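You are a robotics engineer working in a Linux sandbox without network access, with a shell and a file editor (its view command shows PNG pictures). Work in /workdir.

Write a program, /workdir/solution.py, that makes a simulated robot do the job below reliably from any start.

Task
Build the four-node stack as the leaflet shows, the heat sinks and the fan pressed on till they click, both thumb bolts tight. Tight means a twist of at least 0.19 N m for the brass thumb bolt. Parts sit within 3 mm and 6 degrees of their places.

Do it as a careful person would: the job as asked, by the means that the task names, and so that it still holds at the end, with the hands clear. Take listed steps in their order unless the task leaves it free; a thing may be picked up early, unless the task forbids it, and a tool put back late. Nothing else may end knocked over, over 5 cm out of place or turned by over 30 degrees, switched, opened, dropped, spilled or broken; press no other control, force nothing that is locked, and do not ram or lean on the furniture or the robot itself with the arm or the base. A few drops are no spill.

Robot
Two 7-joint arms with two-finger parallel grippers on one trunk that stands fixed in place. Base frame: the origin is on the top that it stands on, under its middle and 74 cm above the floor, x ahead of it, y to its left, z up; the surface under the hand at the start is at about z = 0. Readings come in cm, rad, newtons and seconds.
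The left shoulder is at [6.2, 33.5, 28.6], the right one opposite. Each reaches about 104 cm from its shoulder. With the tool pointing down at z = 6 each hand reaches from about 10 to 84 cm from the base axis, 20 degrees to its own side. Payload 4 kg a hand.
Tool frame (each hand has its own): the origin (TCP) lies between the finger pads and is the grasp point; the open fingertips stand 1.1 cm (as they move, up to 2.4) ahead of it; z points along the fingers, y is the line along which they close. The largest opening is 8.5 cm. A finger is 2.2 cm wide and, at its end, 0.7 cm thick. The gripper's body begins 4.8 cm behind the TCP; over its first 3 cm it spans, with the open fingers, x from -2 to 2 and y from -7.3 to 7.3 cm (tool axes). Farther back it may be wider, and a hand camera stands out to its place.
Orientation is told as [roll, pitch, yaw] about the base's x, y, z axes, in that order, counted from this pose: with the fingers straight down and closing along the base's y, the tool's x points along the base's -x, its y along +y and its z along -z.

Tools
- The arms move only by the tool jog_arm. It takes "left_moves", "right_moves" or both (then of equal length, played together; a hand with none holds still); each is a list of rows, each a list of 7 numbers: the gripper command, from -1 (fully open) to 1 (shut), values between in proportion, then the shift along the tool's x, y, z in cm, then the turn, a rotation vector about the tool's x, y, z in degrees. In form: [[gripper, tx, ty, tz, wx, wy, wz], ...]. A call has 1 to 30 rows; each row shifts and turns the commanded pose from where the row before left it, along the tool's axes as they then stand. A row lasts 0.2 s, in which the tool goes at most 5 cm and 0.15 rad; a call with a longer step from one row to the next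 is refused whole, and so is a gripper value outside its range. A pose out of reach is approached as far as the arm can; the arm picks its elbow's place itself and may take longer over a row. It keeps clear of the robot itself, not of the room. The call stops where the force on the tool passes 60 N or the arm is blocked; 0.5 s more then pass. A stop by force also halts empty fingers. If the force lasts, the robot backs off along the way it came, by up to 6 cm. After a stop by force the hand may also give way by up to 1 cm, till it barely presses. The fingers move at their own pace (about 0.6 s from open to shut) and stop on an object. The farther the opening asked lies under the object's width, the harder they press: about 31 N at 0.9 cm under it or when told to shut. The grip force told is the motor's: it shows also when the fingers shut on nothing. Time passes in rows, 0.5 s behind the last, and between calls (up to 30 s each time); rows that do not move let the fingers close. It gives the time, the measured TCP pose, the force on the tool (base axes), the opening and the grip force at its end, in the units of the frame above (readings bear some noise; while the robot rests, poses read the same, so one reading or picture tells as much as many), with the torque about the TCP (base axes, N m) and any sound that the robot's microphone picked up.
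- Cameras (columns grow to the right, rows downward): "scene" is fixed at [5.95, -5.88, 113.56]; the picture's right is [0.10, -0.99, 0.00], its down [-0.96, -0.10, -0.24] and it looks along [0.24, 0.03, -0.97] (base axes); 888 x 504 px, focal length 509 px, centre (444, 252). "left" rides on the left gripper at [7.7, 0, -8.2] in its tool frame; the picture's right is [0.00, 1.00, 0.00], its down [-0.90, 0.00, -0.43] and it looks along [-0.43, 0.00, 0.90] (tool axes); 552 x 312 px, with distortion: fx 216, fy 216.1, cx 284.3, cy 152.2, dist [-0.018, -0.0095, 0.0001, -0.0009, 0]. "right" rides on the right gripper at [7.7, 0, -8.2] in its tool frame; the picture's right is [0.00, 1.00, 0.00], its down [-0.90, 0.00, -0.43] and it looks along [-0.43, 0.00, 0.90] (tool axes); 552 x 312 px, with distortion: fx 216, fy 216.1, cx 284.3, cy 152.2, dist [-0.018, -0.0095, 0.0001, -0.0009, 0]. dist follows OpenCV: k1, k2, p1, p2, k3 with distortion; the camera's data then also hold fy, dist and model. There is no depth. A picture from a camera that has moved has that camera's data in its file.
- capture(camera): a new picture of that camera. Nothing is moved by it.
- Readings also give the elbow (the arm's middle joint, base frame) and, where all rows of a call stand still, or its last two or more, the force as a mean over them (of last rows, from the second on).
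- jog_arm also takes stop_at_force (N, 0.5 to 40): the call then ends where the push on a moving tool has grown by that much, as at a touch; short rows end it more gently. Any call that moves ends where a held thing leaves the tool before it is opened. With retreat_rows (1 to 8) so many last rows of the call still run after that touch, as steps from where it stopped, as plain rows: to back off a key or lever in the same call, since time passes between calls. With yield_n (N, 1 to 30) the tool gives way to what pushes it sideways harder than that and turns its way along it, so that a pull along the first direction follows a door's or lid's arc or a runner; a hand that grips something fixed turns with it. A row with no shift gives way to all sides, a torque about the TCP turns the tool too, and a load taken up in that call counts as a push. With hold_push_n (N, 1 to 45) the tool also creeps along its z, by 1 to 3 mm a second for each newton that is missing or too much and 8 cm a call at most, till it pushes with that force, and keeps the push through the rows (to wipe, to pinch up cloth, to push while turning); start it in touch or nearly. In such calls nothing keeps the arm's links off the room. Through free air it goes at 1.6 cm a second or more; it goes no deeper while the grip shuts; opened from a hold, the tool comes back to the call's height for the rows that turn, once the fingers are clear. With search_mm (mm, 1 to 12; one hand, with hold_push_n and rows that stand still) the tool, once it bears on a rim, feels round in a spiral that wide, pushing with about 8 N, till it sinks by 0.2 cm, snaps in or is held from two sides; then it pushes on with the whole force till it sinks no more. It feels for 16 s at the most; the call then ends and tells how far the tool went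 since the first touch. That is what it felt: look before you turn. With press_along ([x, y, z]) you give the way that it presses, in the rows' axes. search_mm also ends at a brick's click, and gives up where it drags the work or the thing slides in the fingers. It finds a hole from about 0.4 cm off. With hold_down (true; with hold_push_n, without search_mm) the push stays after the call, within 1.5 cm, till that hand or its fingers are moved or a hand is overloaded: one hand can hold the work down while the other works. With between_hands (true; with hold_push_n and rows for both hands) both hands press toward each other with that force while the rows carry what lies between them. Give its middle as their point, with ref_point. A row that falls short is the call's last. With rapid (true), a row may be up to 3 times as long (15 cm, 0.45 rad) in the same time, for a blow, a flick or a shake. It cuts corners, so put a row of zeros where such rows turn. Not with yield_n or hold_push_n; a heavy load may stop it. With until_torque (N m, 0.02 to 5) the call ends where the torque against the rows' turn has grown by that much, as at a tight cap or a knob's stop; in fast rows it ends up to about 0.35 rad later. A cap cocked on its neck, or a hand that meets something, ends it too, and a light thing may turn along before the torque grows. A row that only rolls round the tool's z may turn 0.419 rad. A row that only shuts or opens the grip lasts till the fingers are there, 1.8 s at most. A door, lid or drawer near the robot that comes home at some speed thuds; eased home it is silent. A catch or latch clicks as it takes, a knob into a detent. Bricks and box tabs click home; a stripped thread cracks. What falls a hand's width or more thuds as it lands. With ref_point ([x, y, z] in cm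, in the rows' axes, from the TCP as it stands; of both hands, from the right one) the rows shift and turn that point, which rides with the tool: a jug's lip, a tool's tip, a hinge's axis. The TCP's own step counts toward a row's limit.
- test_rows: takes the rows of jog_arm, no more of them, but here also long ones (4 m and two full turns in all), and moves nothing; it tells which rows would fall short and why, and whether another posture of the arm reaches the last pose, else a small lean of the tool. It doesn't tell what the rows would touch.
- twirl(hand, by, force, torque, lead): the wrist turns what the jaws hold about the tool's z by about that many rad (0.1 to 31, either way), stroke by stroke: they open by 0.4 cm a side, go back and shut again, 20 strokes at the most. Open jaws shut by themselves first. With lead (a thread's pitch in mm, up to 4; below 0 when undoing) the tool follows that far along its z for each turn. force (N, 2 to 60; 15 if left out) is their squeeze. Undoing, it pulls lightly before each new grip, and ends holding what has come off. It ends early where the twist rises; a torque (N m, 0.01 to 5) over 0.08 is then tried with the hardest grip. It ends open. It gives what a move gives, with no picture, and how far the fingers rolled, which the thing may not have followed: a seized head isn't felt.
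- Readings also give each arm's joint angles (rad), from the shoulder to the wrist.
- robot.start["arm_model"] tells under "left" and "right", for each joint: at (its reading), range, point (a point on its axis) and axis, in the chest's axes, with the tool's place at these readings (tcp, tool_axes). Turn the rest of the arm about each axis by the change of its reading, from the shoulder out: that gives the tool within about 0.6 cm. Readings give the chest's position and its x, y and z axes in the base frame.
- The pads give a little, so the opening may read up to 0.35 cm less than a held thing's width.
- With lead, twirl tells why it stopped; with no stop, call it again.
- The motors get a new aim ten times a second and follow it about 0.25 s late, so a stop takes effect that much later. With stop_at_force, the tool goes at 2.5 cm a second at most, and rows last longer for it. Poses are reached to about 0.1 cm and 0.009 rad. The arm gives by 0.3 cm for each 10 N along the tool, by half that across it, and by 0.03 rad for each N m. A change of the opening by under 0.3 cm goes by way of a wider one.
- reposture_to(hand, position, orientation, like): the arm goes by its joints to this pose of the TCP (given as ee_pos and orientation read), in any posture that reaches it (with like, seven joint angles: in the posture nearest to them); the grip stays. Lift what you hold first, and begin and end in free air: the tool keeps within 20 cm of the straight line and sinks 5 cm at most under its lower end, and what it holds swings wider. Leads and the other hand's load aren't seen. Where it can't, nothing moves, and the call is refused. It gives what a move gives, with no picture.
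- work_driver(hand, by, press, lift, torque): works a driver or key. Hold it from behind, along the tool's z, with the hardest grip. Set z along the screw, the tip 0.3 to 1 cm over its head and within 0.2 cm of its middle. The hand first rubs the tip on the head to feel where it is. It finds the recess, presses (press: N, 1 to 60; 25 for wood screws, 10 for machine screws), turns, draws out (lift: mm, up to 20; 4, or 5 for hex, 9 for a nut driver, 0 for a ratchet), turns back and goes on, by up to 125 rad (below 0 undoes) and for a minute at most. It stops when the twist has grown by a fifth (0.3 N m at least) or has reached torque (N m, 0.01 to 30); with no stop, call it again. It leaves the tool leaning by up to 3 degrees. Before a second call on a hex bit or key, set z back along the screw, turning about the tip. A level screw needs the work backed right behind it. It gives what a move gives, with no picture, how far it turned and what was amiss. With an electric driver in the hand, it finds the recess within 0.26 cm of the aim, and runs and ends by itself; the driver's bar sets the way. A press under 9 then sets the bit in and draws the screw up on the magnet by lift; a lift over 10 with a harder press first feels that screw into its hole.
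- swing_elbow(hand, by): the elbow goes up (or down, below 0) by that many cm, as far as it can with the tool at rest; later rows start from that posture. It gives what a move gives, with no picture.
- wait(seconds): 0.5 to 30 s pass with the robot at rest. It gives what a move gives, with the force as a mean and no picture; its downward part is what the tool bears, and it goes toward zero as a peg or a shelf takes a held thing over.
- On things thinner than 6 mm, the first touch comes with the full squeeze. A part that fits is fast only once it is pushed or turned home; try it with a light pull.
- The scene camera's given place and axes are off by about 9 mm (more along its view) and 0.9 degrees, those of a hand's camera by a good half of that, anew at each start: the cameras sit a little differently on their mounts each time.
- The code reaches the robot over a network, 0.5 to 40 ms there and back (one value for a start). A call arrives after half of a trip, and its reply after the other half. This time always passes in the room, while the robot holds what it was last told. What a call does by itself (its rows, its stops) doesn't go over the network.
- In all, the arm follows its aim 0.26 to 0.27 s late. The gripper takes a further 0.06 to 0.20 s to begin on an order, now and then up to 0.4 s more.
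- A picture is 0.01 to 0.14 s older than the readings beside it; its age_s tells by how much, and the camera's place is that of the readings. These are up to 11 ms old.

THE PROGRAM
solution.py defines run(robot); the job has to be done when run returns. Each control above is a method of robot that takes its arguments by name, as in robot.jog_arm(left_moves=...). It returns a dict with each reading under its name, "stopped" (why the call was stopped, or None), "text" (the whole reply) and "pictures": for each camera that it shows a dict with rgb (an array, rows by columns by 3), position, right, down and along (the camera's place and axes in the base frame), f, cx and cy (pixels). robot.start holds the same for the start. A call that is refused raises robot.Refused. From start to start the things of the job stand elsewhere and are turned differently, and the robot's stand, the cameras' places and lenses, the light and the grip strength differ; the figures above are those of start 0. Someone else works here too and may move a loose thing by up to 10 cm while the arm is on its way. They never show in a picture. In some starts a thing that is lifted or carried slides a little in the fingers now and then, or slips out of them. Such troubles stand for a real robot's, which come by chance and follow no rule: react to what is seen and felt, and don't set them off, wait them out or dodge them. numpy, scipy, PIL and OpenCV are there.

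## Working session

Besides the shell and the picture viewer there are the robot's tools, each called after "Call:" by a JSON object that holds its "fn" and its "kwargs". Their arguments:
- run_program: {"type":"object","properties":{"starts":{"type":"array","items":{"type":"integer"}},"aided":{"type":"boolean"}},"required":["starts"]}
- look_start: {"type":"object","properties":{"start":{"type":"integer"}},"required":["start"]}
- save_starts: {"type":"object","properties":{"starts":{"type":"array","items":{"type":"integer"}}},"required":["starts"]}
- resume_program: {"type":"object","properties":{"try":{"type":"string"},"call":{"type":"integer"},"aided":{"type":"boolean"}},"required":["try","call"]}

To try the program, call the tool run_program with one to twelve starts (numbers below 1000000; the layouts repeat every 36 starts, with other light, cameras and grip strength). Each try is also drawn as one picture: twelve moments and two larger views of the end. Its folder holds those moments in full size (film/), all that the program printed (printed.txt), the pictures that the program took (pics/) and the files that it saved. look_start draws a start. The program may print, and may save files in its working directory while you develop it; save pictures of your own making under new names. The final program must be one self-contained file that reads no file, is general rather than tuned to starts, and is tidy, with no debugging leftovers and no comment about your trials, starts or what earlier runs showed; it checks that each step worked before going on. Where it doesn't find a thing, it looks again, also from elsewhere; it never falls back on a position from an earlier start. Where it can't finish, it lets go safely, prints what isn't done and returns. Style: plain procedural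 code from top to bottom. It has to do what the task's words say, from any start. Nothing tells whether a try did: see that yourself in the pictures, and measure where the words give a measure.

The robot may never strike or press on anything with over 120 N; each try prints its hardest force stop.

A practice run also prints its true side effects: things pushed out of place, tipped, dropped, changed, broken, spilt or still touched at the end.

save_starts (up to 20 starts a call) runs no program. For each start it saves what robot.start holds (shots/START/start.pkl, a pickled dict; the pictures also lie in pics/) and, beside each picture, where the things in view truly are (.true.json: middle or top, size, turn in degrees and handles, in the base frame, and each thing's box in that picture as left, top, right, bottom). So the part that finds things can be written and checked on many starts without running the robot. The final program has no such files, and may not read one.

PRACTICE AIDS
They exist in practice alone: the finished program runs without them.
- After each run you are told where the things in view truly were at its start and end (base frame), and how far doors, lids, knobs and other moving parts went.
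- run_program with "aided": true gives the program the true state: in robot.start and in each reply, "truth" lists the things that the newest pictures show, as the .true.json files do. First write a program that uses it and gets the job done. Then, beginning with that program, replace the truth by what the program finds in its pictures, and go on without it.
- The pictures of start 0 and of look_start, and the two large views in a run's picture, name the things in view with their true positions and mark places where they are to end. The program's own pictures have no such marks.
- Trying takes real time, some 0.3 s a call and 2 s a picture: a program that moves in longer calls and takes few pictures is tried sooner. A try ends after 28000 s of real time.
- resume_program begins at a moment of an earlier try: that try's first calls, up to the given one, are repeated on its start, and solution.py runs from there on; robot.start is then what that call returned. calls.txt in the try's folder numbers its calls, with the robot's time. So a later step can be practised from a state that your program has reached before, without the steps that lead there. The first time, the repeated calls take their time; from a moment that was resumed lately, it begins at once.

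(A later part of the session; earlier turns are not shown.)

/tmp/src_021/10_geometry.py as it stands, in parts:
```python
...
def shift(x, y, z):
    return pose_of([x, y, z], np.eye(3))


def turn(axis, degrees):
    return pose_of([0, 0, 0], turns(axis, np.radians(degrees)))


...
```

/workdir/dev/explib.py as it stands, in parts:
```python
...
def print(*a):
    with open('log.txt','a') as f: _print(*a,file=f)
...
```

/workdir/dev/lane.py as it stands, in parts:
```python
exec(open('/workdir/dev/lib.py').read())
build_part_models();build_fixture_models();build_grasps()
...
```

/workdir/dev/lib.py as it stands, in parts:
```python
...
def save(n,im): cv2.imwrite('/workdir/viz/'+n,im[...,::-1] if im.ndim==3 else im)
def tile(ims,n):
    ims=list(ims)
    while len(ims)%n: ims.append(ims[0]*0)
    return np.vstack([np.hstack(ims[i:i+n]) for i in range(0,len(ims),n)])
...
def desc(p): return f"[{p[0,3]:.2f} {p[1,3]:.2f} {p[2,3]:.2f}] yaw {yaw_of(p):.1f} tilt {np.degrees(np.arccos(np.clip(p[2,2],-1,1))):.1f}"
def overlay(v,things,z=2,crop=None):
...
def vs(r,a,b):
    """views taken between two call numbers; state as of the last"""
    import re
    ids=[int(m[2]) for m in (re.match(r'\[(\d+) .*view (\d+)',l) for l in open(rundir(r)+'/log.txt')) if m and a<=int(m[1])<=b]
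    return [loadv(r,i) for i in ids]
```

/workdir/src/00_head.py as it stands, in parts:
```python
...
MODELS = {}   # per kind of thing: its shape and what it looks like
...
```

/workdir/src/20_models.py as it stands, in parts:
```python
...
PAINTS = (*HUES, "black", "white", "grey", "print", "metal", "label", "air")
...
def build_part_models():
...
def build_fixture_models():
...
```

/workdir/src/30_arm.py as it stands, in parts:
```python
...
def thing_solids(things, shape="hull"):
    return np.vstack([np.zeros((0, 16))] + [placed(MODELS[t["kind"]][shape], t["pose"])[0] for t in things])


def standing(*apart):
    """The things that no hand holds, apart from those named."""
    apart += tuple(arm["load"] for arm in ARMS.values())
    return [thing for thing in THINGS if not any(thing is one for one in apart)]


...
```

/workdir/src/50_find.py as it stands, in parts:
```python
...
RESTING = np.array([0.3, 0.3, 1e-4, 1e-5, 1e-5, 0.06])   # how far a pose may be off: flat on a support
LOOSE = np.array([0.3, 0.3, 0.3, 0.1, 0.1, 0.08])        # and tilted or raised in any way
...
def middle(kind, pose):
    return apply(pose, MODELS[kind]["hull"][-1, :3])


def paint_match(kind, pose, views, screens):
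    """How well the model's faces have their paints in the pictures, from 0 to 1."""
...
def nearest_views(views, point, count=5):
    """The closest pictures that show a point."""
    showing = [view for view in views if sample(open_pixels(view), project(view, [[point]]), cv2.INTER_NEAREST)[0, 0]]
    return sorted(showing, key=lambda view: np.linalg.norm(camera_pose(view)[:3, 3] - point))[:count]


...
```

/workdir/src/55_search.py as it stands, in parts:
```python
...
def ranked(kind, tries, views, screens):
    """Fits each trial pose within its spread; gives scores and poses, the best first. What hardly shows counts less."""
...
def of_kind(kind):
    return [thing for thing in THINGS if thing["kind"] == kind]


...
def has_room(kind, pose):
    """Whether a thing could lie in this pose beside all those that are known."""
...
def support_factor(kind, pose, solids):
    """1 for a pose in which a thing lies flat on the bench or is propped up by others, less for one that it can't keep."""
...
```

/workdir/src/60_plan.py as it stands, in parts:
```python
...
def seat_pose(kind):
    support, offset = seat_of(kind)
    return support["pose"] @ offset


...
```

View /workdir/viz/a.png

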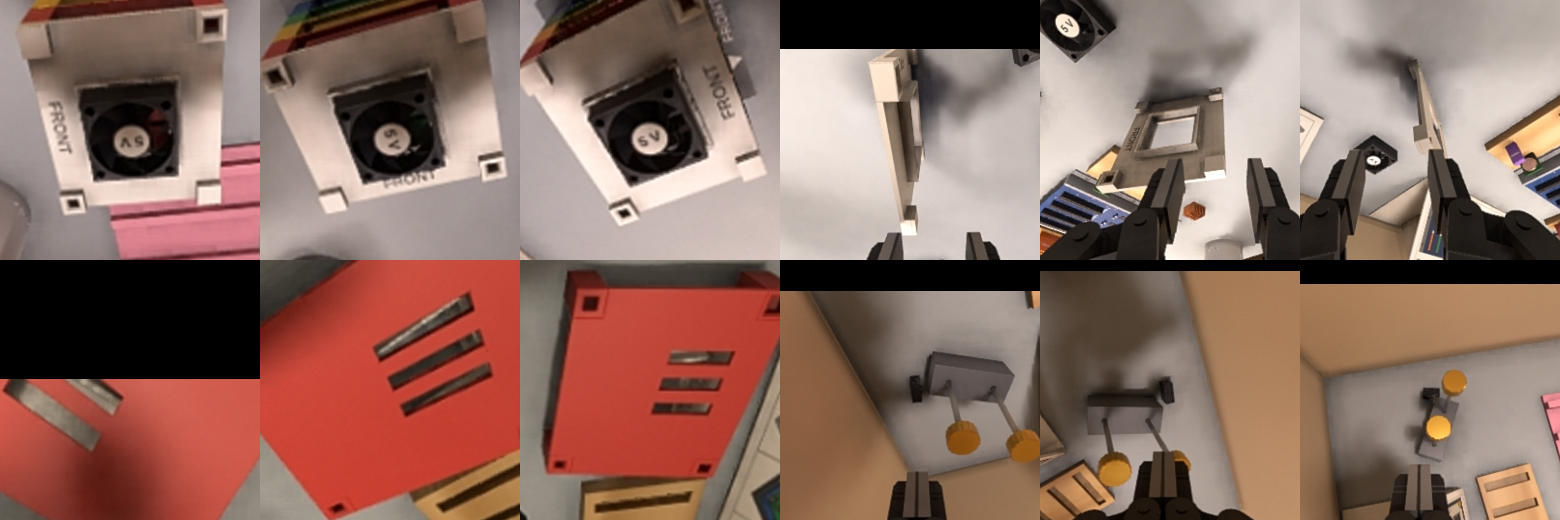

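```bash
cd /workdir; cat > /tmp/a.py <<'E'
exec(open('/workdir/dev/lib.py').read())
build_part_models();build_fixture_models()
V=vs('25_129',819,827);S=thing_solids(standing(),'solids');p=seat_pose('fan')
for q in (p,p@shift(0,0,2)@turn(0,180)):
  for sp in(RESTING,LOOSE):
    s,f=ranked('fan',[(q,sp)],V,S)[0];print(round(s,2),desc(f),support_factor('fan',f,S),has_room('fan',f),paint_match('fan',f,V,S))
F=MODELS['fan']['faces'][:250];print((F[:,3]==PAINTS.index('white')).sum(),F[F[:,3]==PAINTS.index('white')])
V=vs('25_78',664,672);h=of_kind('holder')[0];print(desc(h['pose']),len(nearest_views(V,middle('holder',h['pose']),6)))
S=thing_solids(standing(h),'solids')
for q in (h['pose'],shift(54.05,-29.02,0)@turn(2,106)): s,f=ranked('holder',[(q,RESTING)],V,S)[0];print(s,desc(f))
save('a.png',tile([overlay(v,[h],1) for v in V],3))
E
python /tmp/a.py
```

```text
0.37 [24.49 -18.69 12.90] yaw -94.6 tilt 0.0 1 True 0.6744931126572492
0.38 [24.48 -18.70 12.98] yaw -94.6 tilt 0.3 1 True 0.6736713540635109
0.41 [24.49 -18.69 14.90] yaw -94.7 tilt 180.0 1 True 0.8957472178060413
0.42 [24.50 -18.70 14.98] yaw -94.6 tilt 179.6 1 True 0.8884301546705639
8 [[-0.56 -0.01  2.02  8.  ]
 [-0.56  0.55  2.02  8.  ]
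 [-0.01  0.55  2.02  8.  ]
 [ 0.55 -0.01  2.02  8.  ]
 [ 0.55  0.55  2.02  8.  ]
 [ 0.55 -0.56  2.02  8.  ]
 [-0.01 -0.01  2.02  8.  ]
 [-0.56 -0.56  2.02  8.  ]]
[54.59 -36.02 0.00] yaw 91.3 tilt 0.0 3
0.28682109864249405 [54.58 -36.01 0.00] yaw 91.2 tilt 0.0
0.03469654638270142 [53.74 -28.79 0.00] yaw 101.3 tilt 0.0
```

View /workdir/viz/a.png

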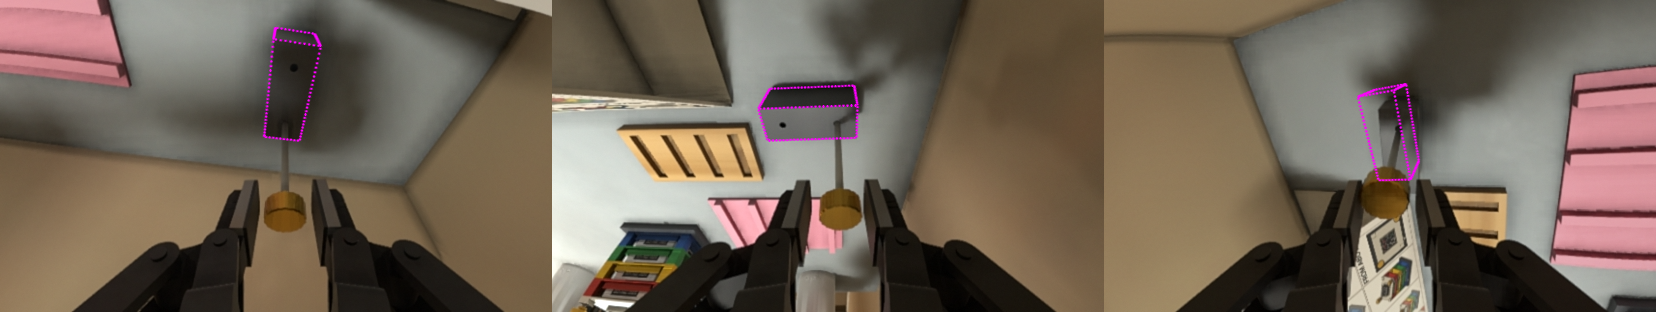

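```bash
cd /workdir && wc -l src/*.py && cat src/00_head.py src/10_geometry.py src/20_models.py
```

```text
    23 src/00_head.py
   146 src/10_geometry.py
   155 src/20_models.py
   331 src/30_arm.py
   158 src/40_camera.py
    43 src/45_calibrate.py
   292 src/50_find.py
   383 src/55_search.py
   389 src/60_plan.py
   275 src/70_handle.py
   126 src/80_job.py
  2321 total
"""Builds the four-node stack: per deck a board, a drive and a heat sink, then roof, fan and bolts.

Lengths are in cm and poses are 4 x 4 matrices in the base frame. A part's own frame has x to
its right, y to its back and its origin in the middle of its underside.
"""
from itertools import product

import cv2
import numpy as np
from scipy.optimize import least_squares
from scipy.sparse.csgraph import dijkstra
from scipy.spatial.transform import Rotation

HANDS = ("left", "right")
TOOL_DOWN = np.diag([-1.0, 1.0, -1.0])

STATE = {}    # the robot, its latest reply and where the walls are
ARMS = {}     # per hand: kinematics, commanded pose, opening, camera mount and load
MODELS = {}   # per kind of thing: its shape and what it looks like
THINGS = []   # everything that has been found on the bench
STACK = []    # the base and the parts seated on it so far
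MISSES = []   # the tool poses of grasps and pushes that came to nothing
RANDOM = np.random.default_rng(0)


# ---------------------------------------------------------------- geometry

def turns(axis, angles):
    """Rotation matrices about the x (0), y (1) or z (2) axis."""
    angles = np.asarray(angles, float)
    i, j = (axis + 1) % 3, (axis + 2) % 3
    matrix = np.zeros(angles.shape + (3, 3))
    matrix[..., axis, axis] = 1
    matrix[..., i, i] = matrix[..., j, j] = np.cos(angles)
    matrix[..., j, i] = np.sin(angles)
    matrix[..., i, j] = -np.sin(angles)
    return matrix


def pose_of(position, rotation):
    pose = np.eye(4)
    pose[:3, :3] = rotation
    pose[:3, 3] = position
    return pose


def shift(x, y, z):
    return pose_of([x, y, z], np.eye(3))


def turn(axis, degrees):
    return pose_of([0, 0, 0], turns(axis, np.radians(degrees)))


def nudge(step):
    """The pose for a shift and a rotation vector."""
    return pose_of(step[:3], Rotation.from_rotvec(step[3:]).as_matrix())


def inverse(pose):
    return np.linalg.inv(pose)


def apply(pose, points):
    return np.asarray(points, float) @ pose[:3, :3].T + pose[:3, 3]


def unit(vectors):
    return vectors / np.maximum(np.linalg.norm(vectors, axis=-1, keepdims=True), 1e-9)


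def step_between(first, second):
    """Shift and rotation vector from one pose to another, in the axes of the first."""
    change = inverse(first) @ second
    return np.r_[change[:3, 3], Rotation.from_matrix(change[:3, :3]).as_rotvec()]


def distance(first, second):
    return np.linalg.norm(first[:3, 3] - second[:3, 3])


def alike(poses, pose, apart, degrees):
    """Which of the poses lie within a distance and an angle of another."""
    poses = np.reshape(poses, (-1, 4, 4))
    near = np.linalg.norm(poses[:, :3, 3] - pose[:3, 3], axis=1) < apart
    return near & ((poses[:, :3, :3] * pose[:3, :3]).sum(axis=(1, 2)) >= 1 + 2 * np.cos(np.radians(degrees)))


def solids_of(boxes, pose=np.eye(4), radius=0.0):
    """Boxes (low corner, high corner) as solids: rows of centre, axes, half sizes and rounding."""
    boxes = np.array(boxes, float)
    solids = np.zeros((len(boxes), 16))
    solids[:, :3] = apply(pose, (boxes[:, :3] + boxes[:, 3:6]) / 2)
    solids[:, 3:12] = pose[:3, :3].ravel()
    solids[:, 12:15] = (boxes[:, 3:6] - boxes[:, :3]) / 2
    solids[:, 15] = radius
    return solids


def axes_of(solids):
    return solids[..., 3:12].reshape(solids.shape[:-1] + (3, 3))


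def placed(solids, poses):
    """One copy of the solids for each pose."""
    poses = np.reshape(poses, (-1, 4, 4))
    copies = np.repeat(solids[None], len(poses), axis=0)
    copies[..., :3] = solids[:, :3] @ poses[:, :3, :3].transpose(0, 2, 1) + poses[:, None, :3, 3]
    copies[..., 3:12] = (poses[:, None, :3, :3] @ axes_of(solids)).reshape(len(poses), len(solids), 9)
    return copies


def extents(solids):
    return np.einsum("...ij,...j->...i", abs(axes_of(solids)), solids[..., 12:15]) + solids[..., 15:]


def gaps(first, second):
    """Lower bound of the gap within each pair of solids, by separating axes."""
    back = axes_of(first).transpose(0, 2, 1)
    rotation = back @ axes_of(second)
    size = abs(rotation)
    offset = np.einsum("nij,nj->ni", back, second[:, :3] - first[:, :3])
    a, b = first[:, 12:15], second[:, 12:15]
    faces_a = abs(offset) - a - np.einsum("nij,nj->ni", size, b)
    faces_b = abs(np.einsum("ni,nij->nj", offset, rotation)) - b - np.einsum("ni,nij->nj", a, size)
    p, q = [1, 2, 0], [2, 0, 1]
    across = abs(offset[:, q, None] * rotation[:, p] - offset[:, p, None] * rotation[:, q])
    across -= a[:, p, None] * size[:, q] + a[:, q, None] * size[:, p]
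    across -= b[:, None, p] * size[:, :, q] + b[:, None, q] * size[:, :, p]
    across = np.where(size < 0.999, across / np.sqrt(np.maximum(1 - size ** 2, 1e-3)), -99)
    gap = np.maximum(np.maximum(faces_a, faces_b).max(axis=1), across.max(axis=(1, 2)))
    return gap - first[:, 15] - second[:, 15]


def clearance(groups, obstacles, enough=3.0):
    """For each group of solids, its smallest gap to the obstacles, up to `enough`."""
    result = np.full(len(groups), float(enough))
    if not len(groups) or not len(obstacles):
        return result
    reach, size = extents(groups) + enough, extents(obstacles)
    low, high = groups[..., :3] - reach, groups[..., :3] + reach
    near = ((obstacles[:, :3] + size > low.min(axis=(0, 1))) & (obstacles[:, :3] - size < high.max(axis=(0, 1))))
    obstacles, size = obstacles[near.all(axis=1)], size[near.all(axis=1)]
    for first in range(0, len(groups), 100):
        part = slice(first, first + 100)
        close = True
        for axis in range(3):
            close = close & (high[part, :, None, axis] > obstacles[:, axis] - size[:, axis])
            close = close & (low[part, :, None, axis] < obstacles[:, axis] + size[:, axis])
        group, solid, obstacle = np.nonzero(close)
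        np.minimum.at(result, first + group, gaps(groups[first + group, solid], obstacles[obstacle]))
    return result


def ray_depths(origins, directions, solids):
    """Where each ray enters each solid, in lengths of its direction; infinite if it misses."""
    axes = axes_of(solids)
    enter, leave = -np.inf, np.inf
    for k in range(3):
        start = np.reshape(origins, (-1, 3)) @ axes[:, :, k].T - (solids[:, :3] * axes[:, :, k]).sum(axis=1)
        rate = directions @ axes[:, :, k].T + 1e-12
        half = (solids[:, 12 + k] + solids[:, 15] - 0.004) / abs(rate)
        enter, leave = np.maximum(enter, -start / rate - half), np.minimum(leave, -start / rate + half)
    return np.where((leave > enter) & (leave > 0), enter, np.inf)


def hidden(points, eyes, solids):
    """Whether a solid stands between each point and the eye."""
    return (ray_depths(points, eyes - points, solids) < 1).any(axis=1)


# ---------------------------------------------------------------- what the things look like

# Per paint: hue and its tolerance in degrees, least and most saturation.
HUES = {"blue": (220, 25, 0.25, 1.2), "green": (125, 45, 0.2, 1.2), "yellow": (48, 11, 0.38, 1.2),
        "red": (3, 14, 0.5, 1.2), "pink": (350, 18, 0.2, 0.62), "wood": (34, 11, 0.3, 0.8),
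        "brass": (40, 13, 0.58, 1.2)}
PAINTS = (*HUES, "black", "white", "grey", "print", "metal", "label", "air")
DECKS = ("blue deck", "green deck", "yellow deck", "red deck")
ORDER = [kind for deck in DECKS for kind in (deck, "board", "drive", "heat sink")] + ["roof", "fan", "bolt", "bolt"]
SMALL_PARTS = ("heat sink", "drive")
BOLT_HOLES = ((-5.25, 4.45), (5.25, -4.45))
RACK_SLOTS = (-6, -2, 2, 6)
BASE_HEIGHT, DECK_HEIGHT, FIN_PITCH = 1.4, 2.8, 0.345
ROD_LENGTH, KNOB_BOTTOM, KNOB_TOP, KNOB_WIDTH = 12.8, 13.25, 14.5, 2.4
HOLDER_FLOOR, THREAD_LENGTH, THREAD_PITCH = 0.5, 0.5, 0.1


def block(x, y, length, width, bottom, top, paint="air"):
    return [[x - length / 2, y - width / 2, bottom, x + length / 2, y + width / 2, top, PAINTS.index(paint)]]


def carve(blocks):
    """The boxes that remain when each block of air is cut out of the blocks listed before it."""
    boxes = []
    for new in np.array(blocks, float):
        if PAINTS[int(new[6])] != "air":
            boxes.append(new)
            continue
        whole, boxes = boxes, []
        for box in whole:
            if (np.minimum(box[3:6], new[3:6]) - np.maximum(box[:3], new[:3]) < 1e-6).any():
                boxes.append(box)
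                continue
            for side in range(6):
                if (new[side] - box[side]) * (1 if side < 3 else -1) > 1e-6:
                    boxes.append(box.copy())
                    boxes[-1][(side + 3) % 6] = box[side] = new[side]
    return np.array(boxes)


def paint_at(boxes, points):
    """The paint of the last box that holds each point; -1 outside of all."""
    inside = ((points[:, None] > boxes[:, :3]) & (points[:, None] < boxes[:, 3:6])).all(axis=2)
    return np.where(inside.any(axis=1), boxes[::-1, 6][inside[:, ::-1].argmax(axis=1)], -1)


def spaced(low, high, spacing):
    count = max(round((high - low) / spacing), 1)
    return low + (np.arange(count) + 0.49) * (high - low) / count


def box_edges(boxes, spacing):
    """Points and directions on the outer edges of the boxes and on the borders between their paints."""
    edges = []
    for box in boxes:
        for along, a, b in ((0, 1, 2), (1, 2, 0), (2, 0, 1)):
            places = spaced(box[along], box[along + 3], spacing)
            for side_a, side_b in ((a, b), (a + 3, b), (a, b + 3), (a + 3, b + 3)):
                points = np.zeros((len(places), 7))
                points[:, along], points[:, a], points[:, b], points[:, 3 + along] = places, box[side_a], box[side_b], 1
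                around = np.array([paint_at(boxes, points[:, :3] + 0.02 * (i * np.eye(3)[a] + j * np.eye(3)[b]))
                                   for i in (-1, 1) for j in (-1, 1)])
                filled = (around >= 0).sum(axis=0)
                mixed = ((around >= 0) & (around != around.max(axis=0))).any(axis=0)
                edges.append(points[((filled == 1) | (mixed & (filled < 4))) & (box[along + 3] - box[along] > 0.45)])
    return np.vstack(edges)


def box_faces(boxes, spacing):
    """Points just outside the faces of the boxes, each with its paint."""
    faces = []
    for box in boxes[boxes[:, 6] <= PAINTS.index("print")]:
        for side in range(6):
            lines = [spaced(box[k], box[k + 3], spacing) for k in range(3)]
            lines[side % 3] = [box[side] + (0.02 if side > 2 else -0.02)]
            points = np.array(np.meshgrid(*lines, box[6])).reshape(4, -1).T
            if np.delete(box[3:6] - box[:3], side % 3).min() > 0.35:
                faces.append(points[paint_at(boxes, points[:, :3]) < 0])
    return np.vstack(faces)


def ring(x, y, z, radius):
    angles = spaced(0, 2 * np.pi, min(0.3 / radius, 0.8))
    return np.array([[x + radius * np.cos(a), y + radius * np.sin(a), z, -np.sin(a), np.cos(a), 0, 0] for a in angles])


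def outline(radius, bottom, top):
    """The two sides of an upright cylinder, which depend on where it is seen from."""
    return np.array([[0, 0, z, 0, 0, 1, side] for z in spaced(bottom, top, 0.35) for side in (-radius, radius)])


def add_model(kind, blocks, period, curves=(), square=True):
    """Registers a kind of thing; it looks the same every `period` degrees about its upright axis."""
    boxes = carve(blocks)
    bounds = np.r_[boxes[:, :3].min(axis=0), boxes[:, 3:6].max(axis=0)]
    spacing = 0.12 * np.sqrt((bounds[3:5] - bounds[:2]).max())
    edges = list(curves) + [box_edges(boxes, spacing)] * square
    MODELS[kind] = {"solids": solids_of(boxes), "hull": solids_of([bounds]), "period": period,
                    "edges": RANDOM.permutation(np.vstack(edges)),
                    "faces": RANDOM.permutation(box_faces(boxes, 2 * spacing))}


def corner_posts(height, paint):
    posts = [block(side * x, y, 1.5, 1.5, 0.3, height, paint) for x, y in BOLT_HOLES for side in (-1, 1)]
    return sum(posts + [block(x, y, 0.9, 0.9, 0.3, height) for x, y in BOLT_HOLES], [])


def corner_pins(height, paint):
    return block(-5.25, -4.45, 0.8, 0.8, height, height + 0.6, paint) + block(5.25, 4.45, 0.5, 0.5, height, height + 0.6, paint)


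def build_part_models():
    add_model("base", block(0, 0, 14, 12.8, 0, BASE_HEIGHT, "grey") + corner_pins(BASE_HEIGHT, "grey"), 360,
              [ring(x, y, BASE_HEIGHT, 0.33) for x, y in BOLT_HOLES])
    for kind in DECKS:
        paint = kind.split()[0]
        blocks = block(0, 0, 12, 10.4, 0, 0.3, paint) + corner_posts(DECK_HEIGHT, paint) + corner_pins(DECK_HEIGHT, paint)
        blocks += block(0, 3.9, 7.8, 1.8, 0.3, 1.2, paint) + block(0, 3.9, 7.15, 1.25, 0.3, 1.2)
        add_model(kind, sum((block(x, -1.7, 0.8, 3.2, 0, 0.3) for x in (-2.4, -0.8, 0.8)), blocks), 360)
    blocks = block(0, 0, 8.5, 5.6, 0, 0.16, "green") + block(-0.95, 2.4, 4.9, 0.5, 0.16, 0.4, "label")
    blocks += block(-1.2, 0, 3.34, 2.74, 0.16, 0.58, "label") + block(-1.2, 0, 2.92, 2.32, 0.16, 0.58)
    for part in ((-1.2, 0, 2.4, 1.8, 0.16, 0.34), (3.4, -1.82, 1.9, 1.46, 0.16, 1.66), (3.4, -0.03, 1.9, 1.45, 0.16, 1.66),
                 (3.4, 1.86, 1.9, 1.58, 0.16, 1.51), (-2.8, -2.45, 0.78, 0.63, 0.16, 0.42), (-1.2, -2.45, 0.78, 0.63, 0.16, 0.42)):
        blocks += block(*part, "metal")
    add_model("board", blocks, 360, [ring(x, y, 0.16, 0.17) for x in (-3.85, 1.95) for y in (-2.4, 2.4)])
    blocks = block(0, 0, 7, 1.1, 0, 2.2, "metal") + block(0, 0, 4.4, 1.1, 0.6, 1.62, "black")
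    add_model("drive", blocks, 180)
    add_model("heat sink", block(0, 0, 2.8, 2.2, 0, 1.3, "black"), 180)
    fins = MODELS["heat sink"]["edges"]
    fins[:, :2] *= 1 - fins[:, 2:3] * [0.015, 0.045]
    blocks = block(0, 0, 12, 10.4, 0, 0.3, "white") + corner_posts(1.0, "white") + block(0, 0, 5.68, 5.68, 0.3, 1.1, "white")
    add_model("roof", blocks + block(0, 0, 5.15, 5.15, 0.3, 1.1) + block(0, 0, 4.2, 4.2, 0, 0.3), 360)
    add_model("fan", block(0, 0, 5, 5, 0, 2, "black"), 90, [ring(0, 0, 2, 0.97)])
    blocks = block(0, 0, 0.36, 0.36, 0, KNOB_BOTTOM, "metal") + block(0, 0, 1.68, 1.68, KNOB_BOTTOM, KNOB_TOP, "brass")
    add_model("bolt", blocks, 30, [ring(0, 0, KNOB_TOP, 1.22), ring(0, 0, KNOB_BOTTOM, 1.22),
                                   outline(1.22, KNOB_BOTTOM, KNOB_TOP), outline(0.27, 0, ROD_LENGTH)], square=False)
    MODELS["bolt"]["hull"] = solids_of(block(0, 0, 0.6, 0.6, 0, KNOB_BOTTOM) + block(0, 0, 2.4, 2.4, KNOB_BOTTOM, KNOB_TOP))
    for kind, half, y, z, paint in (("base", 1.6, -5.7, BASE_HEIGHT, "print"), ("roof", 1.6, -4.25, 0.3, "print"),
                                    ("drive", 3.2, 0, 2.2, "grey")):
        stripe = [[x, y, z + 0.02, PAINTS.index(paint)] for x in np.linspace(-half, half, 12)]
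        MODELS[kind]["faces"] = np.vstack([stripe, MODELS[kind]["faces"]])
    label = np.linalg.norm(MODELS["fan"]["faces"][:, :3] - [0, 0, 2], axis=1) < 0.95
    MODELS["fan"]["faces"][label, 3] = PAINTS.index("white")


def build_fixture_models():
    ridges = [block(0, y, 16, 1.2, 0.6, 1.6, "pink") for y in (-8.8, -3.4, 3.4, 8.8)]
    add_model("mat", sum(ridges, block(0, 0, 16, 21.5, 0, 0.6, "pink")), 180)
    slots = [block(0, y, 7.25, 1.35, 0.5, 1.3) for y in RACK_SLOTS]
    add_model("rack", sum(slots, block(0, 0, 8.8, 15.6, 0, 1.3, "wood")), 180)
    add_model("holder", block(0, 0, 9, 3.6, 0, 4.45, "grey"), 180)
    add_model("leaflet", block(0.1, 0, 0.2, 42, 0, 30, "print"), 360)
    add_model("clutter", block(0, 0, 3, 3, 0, 4, "grey"), 90)
```

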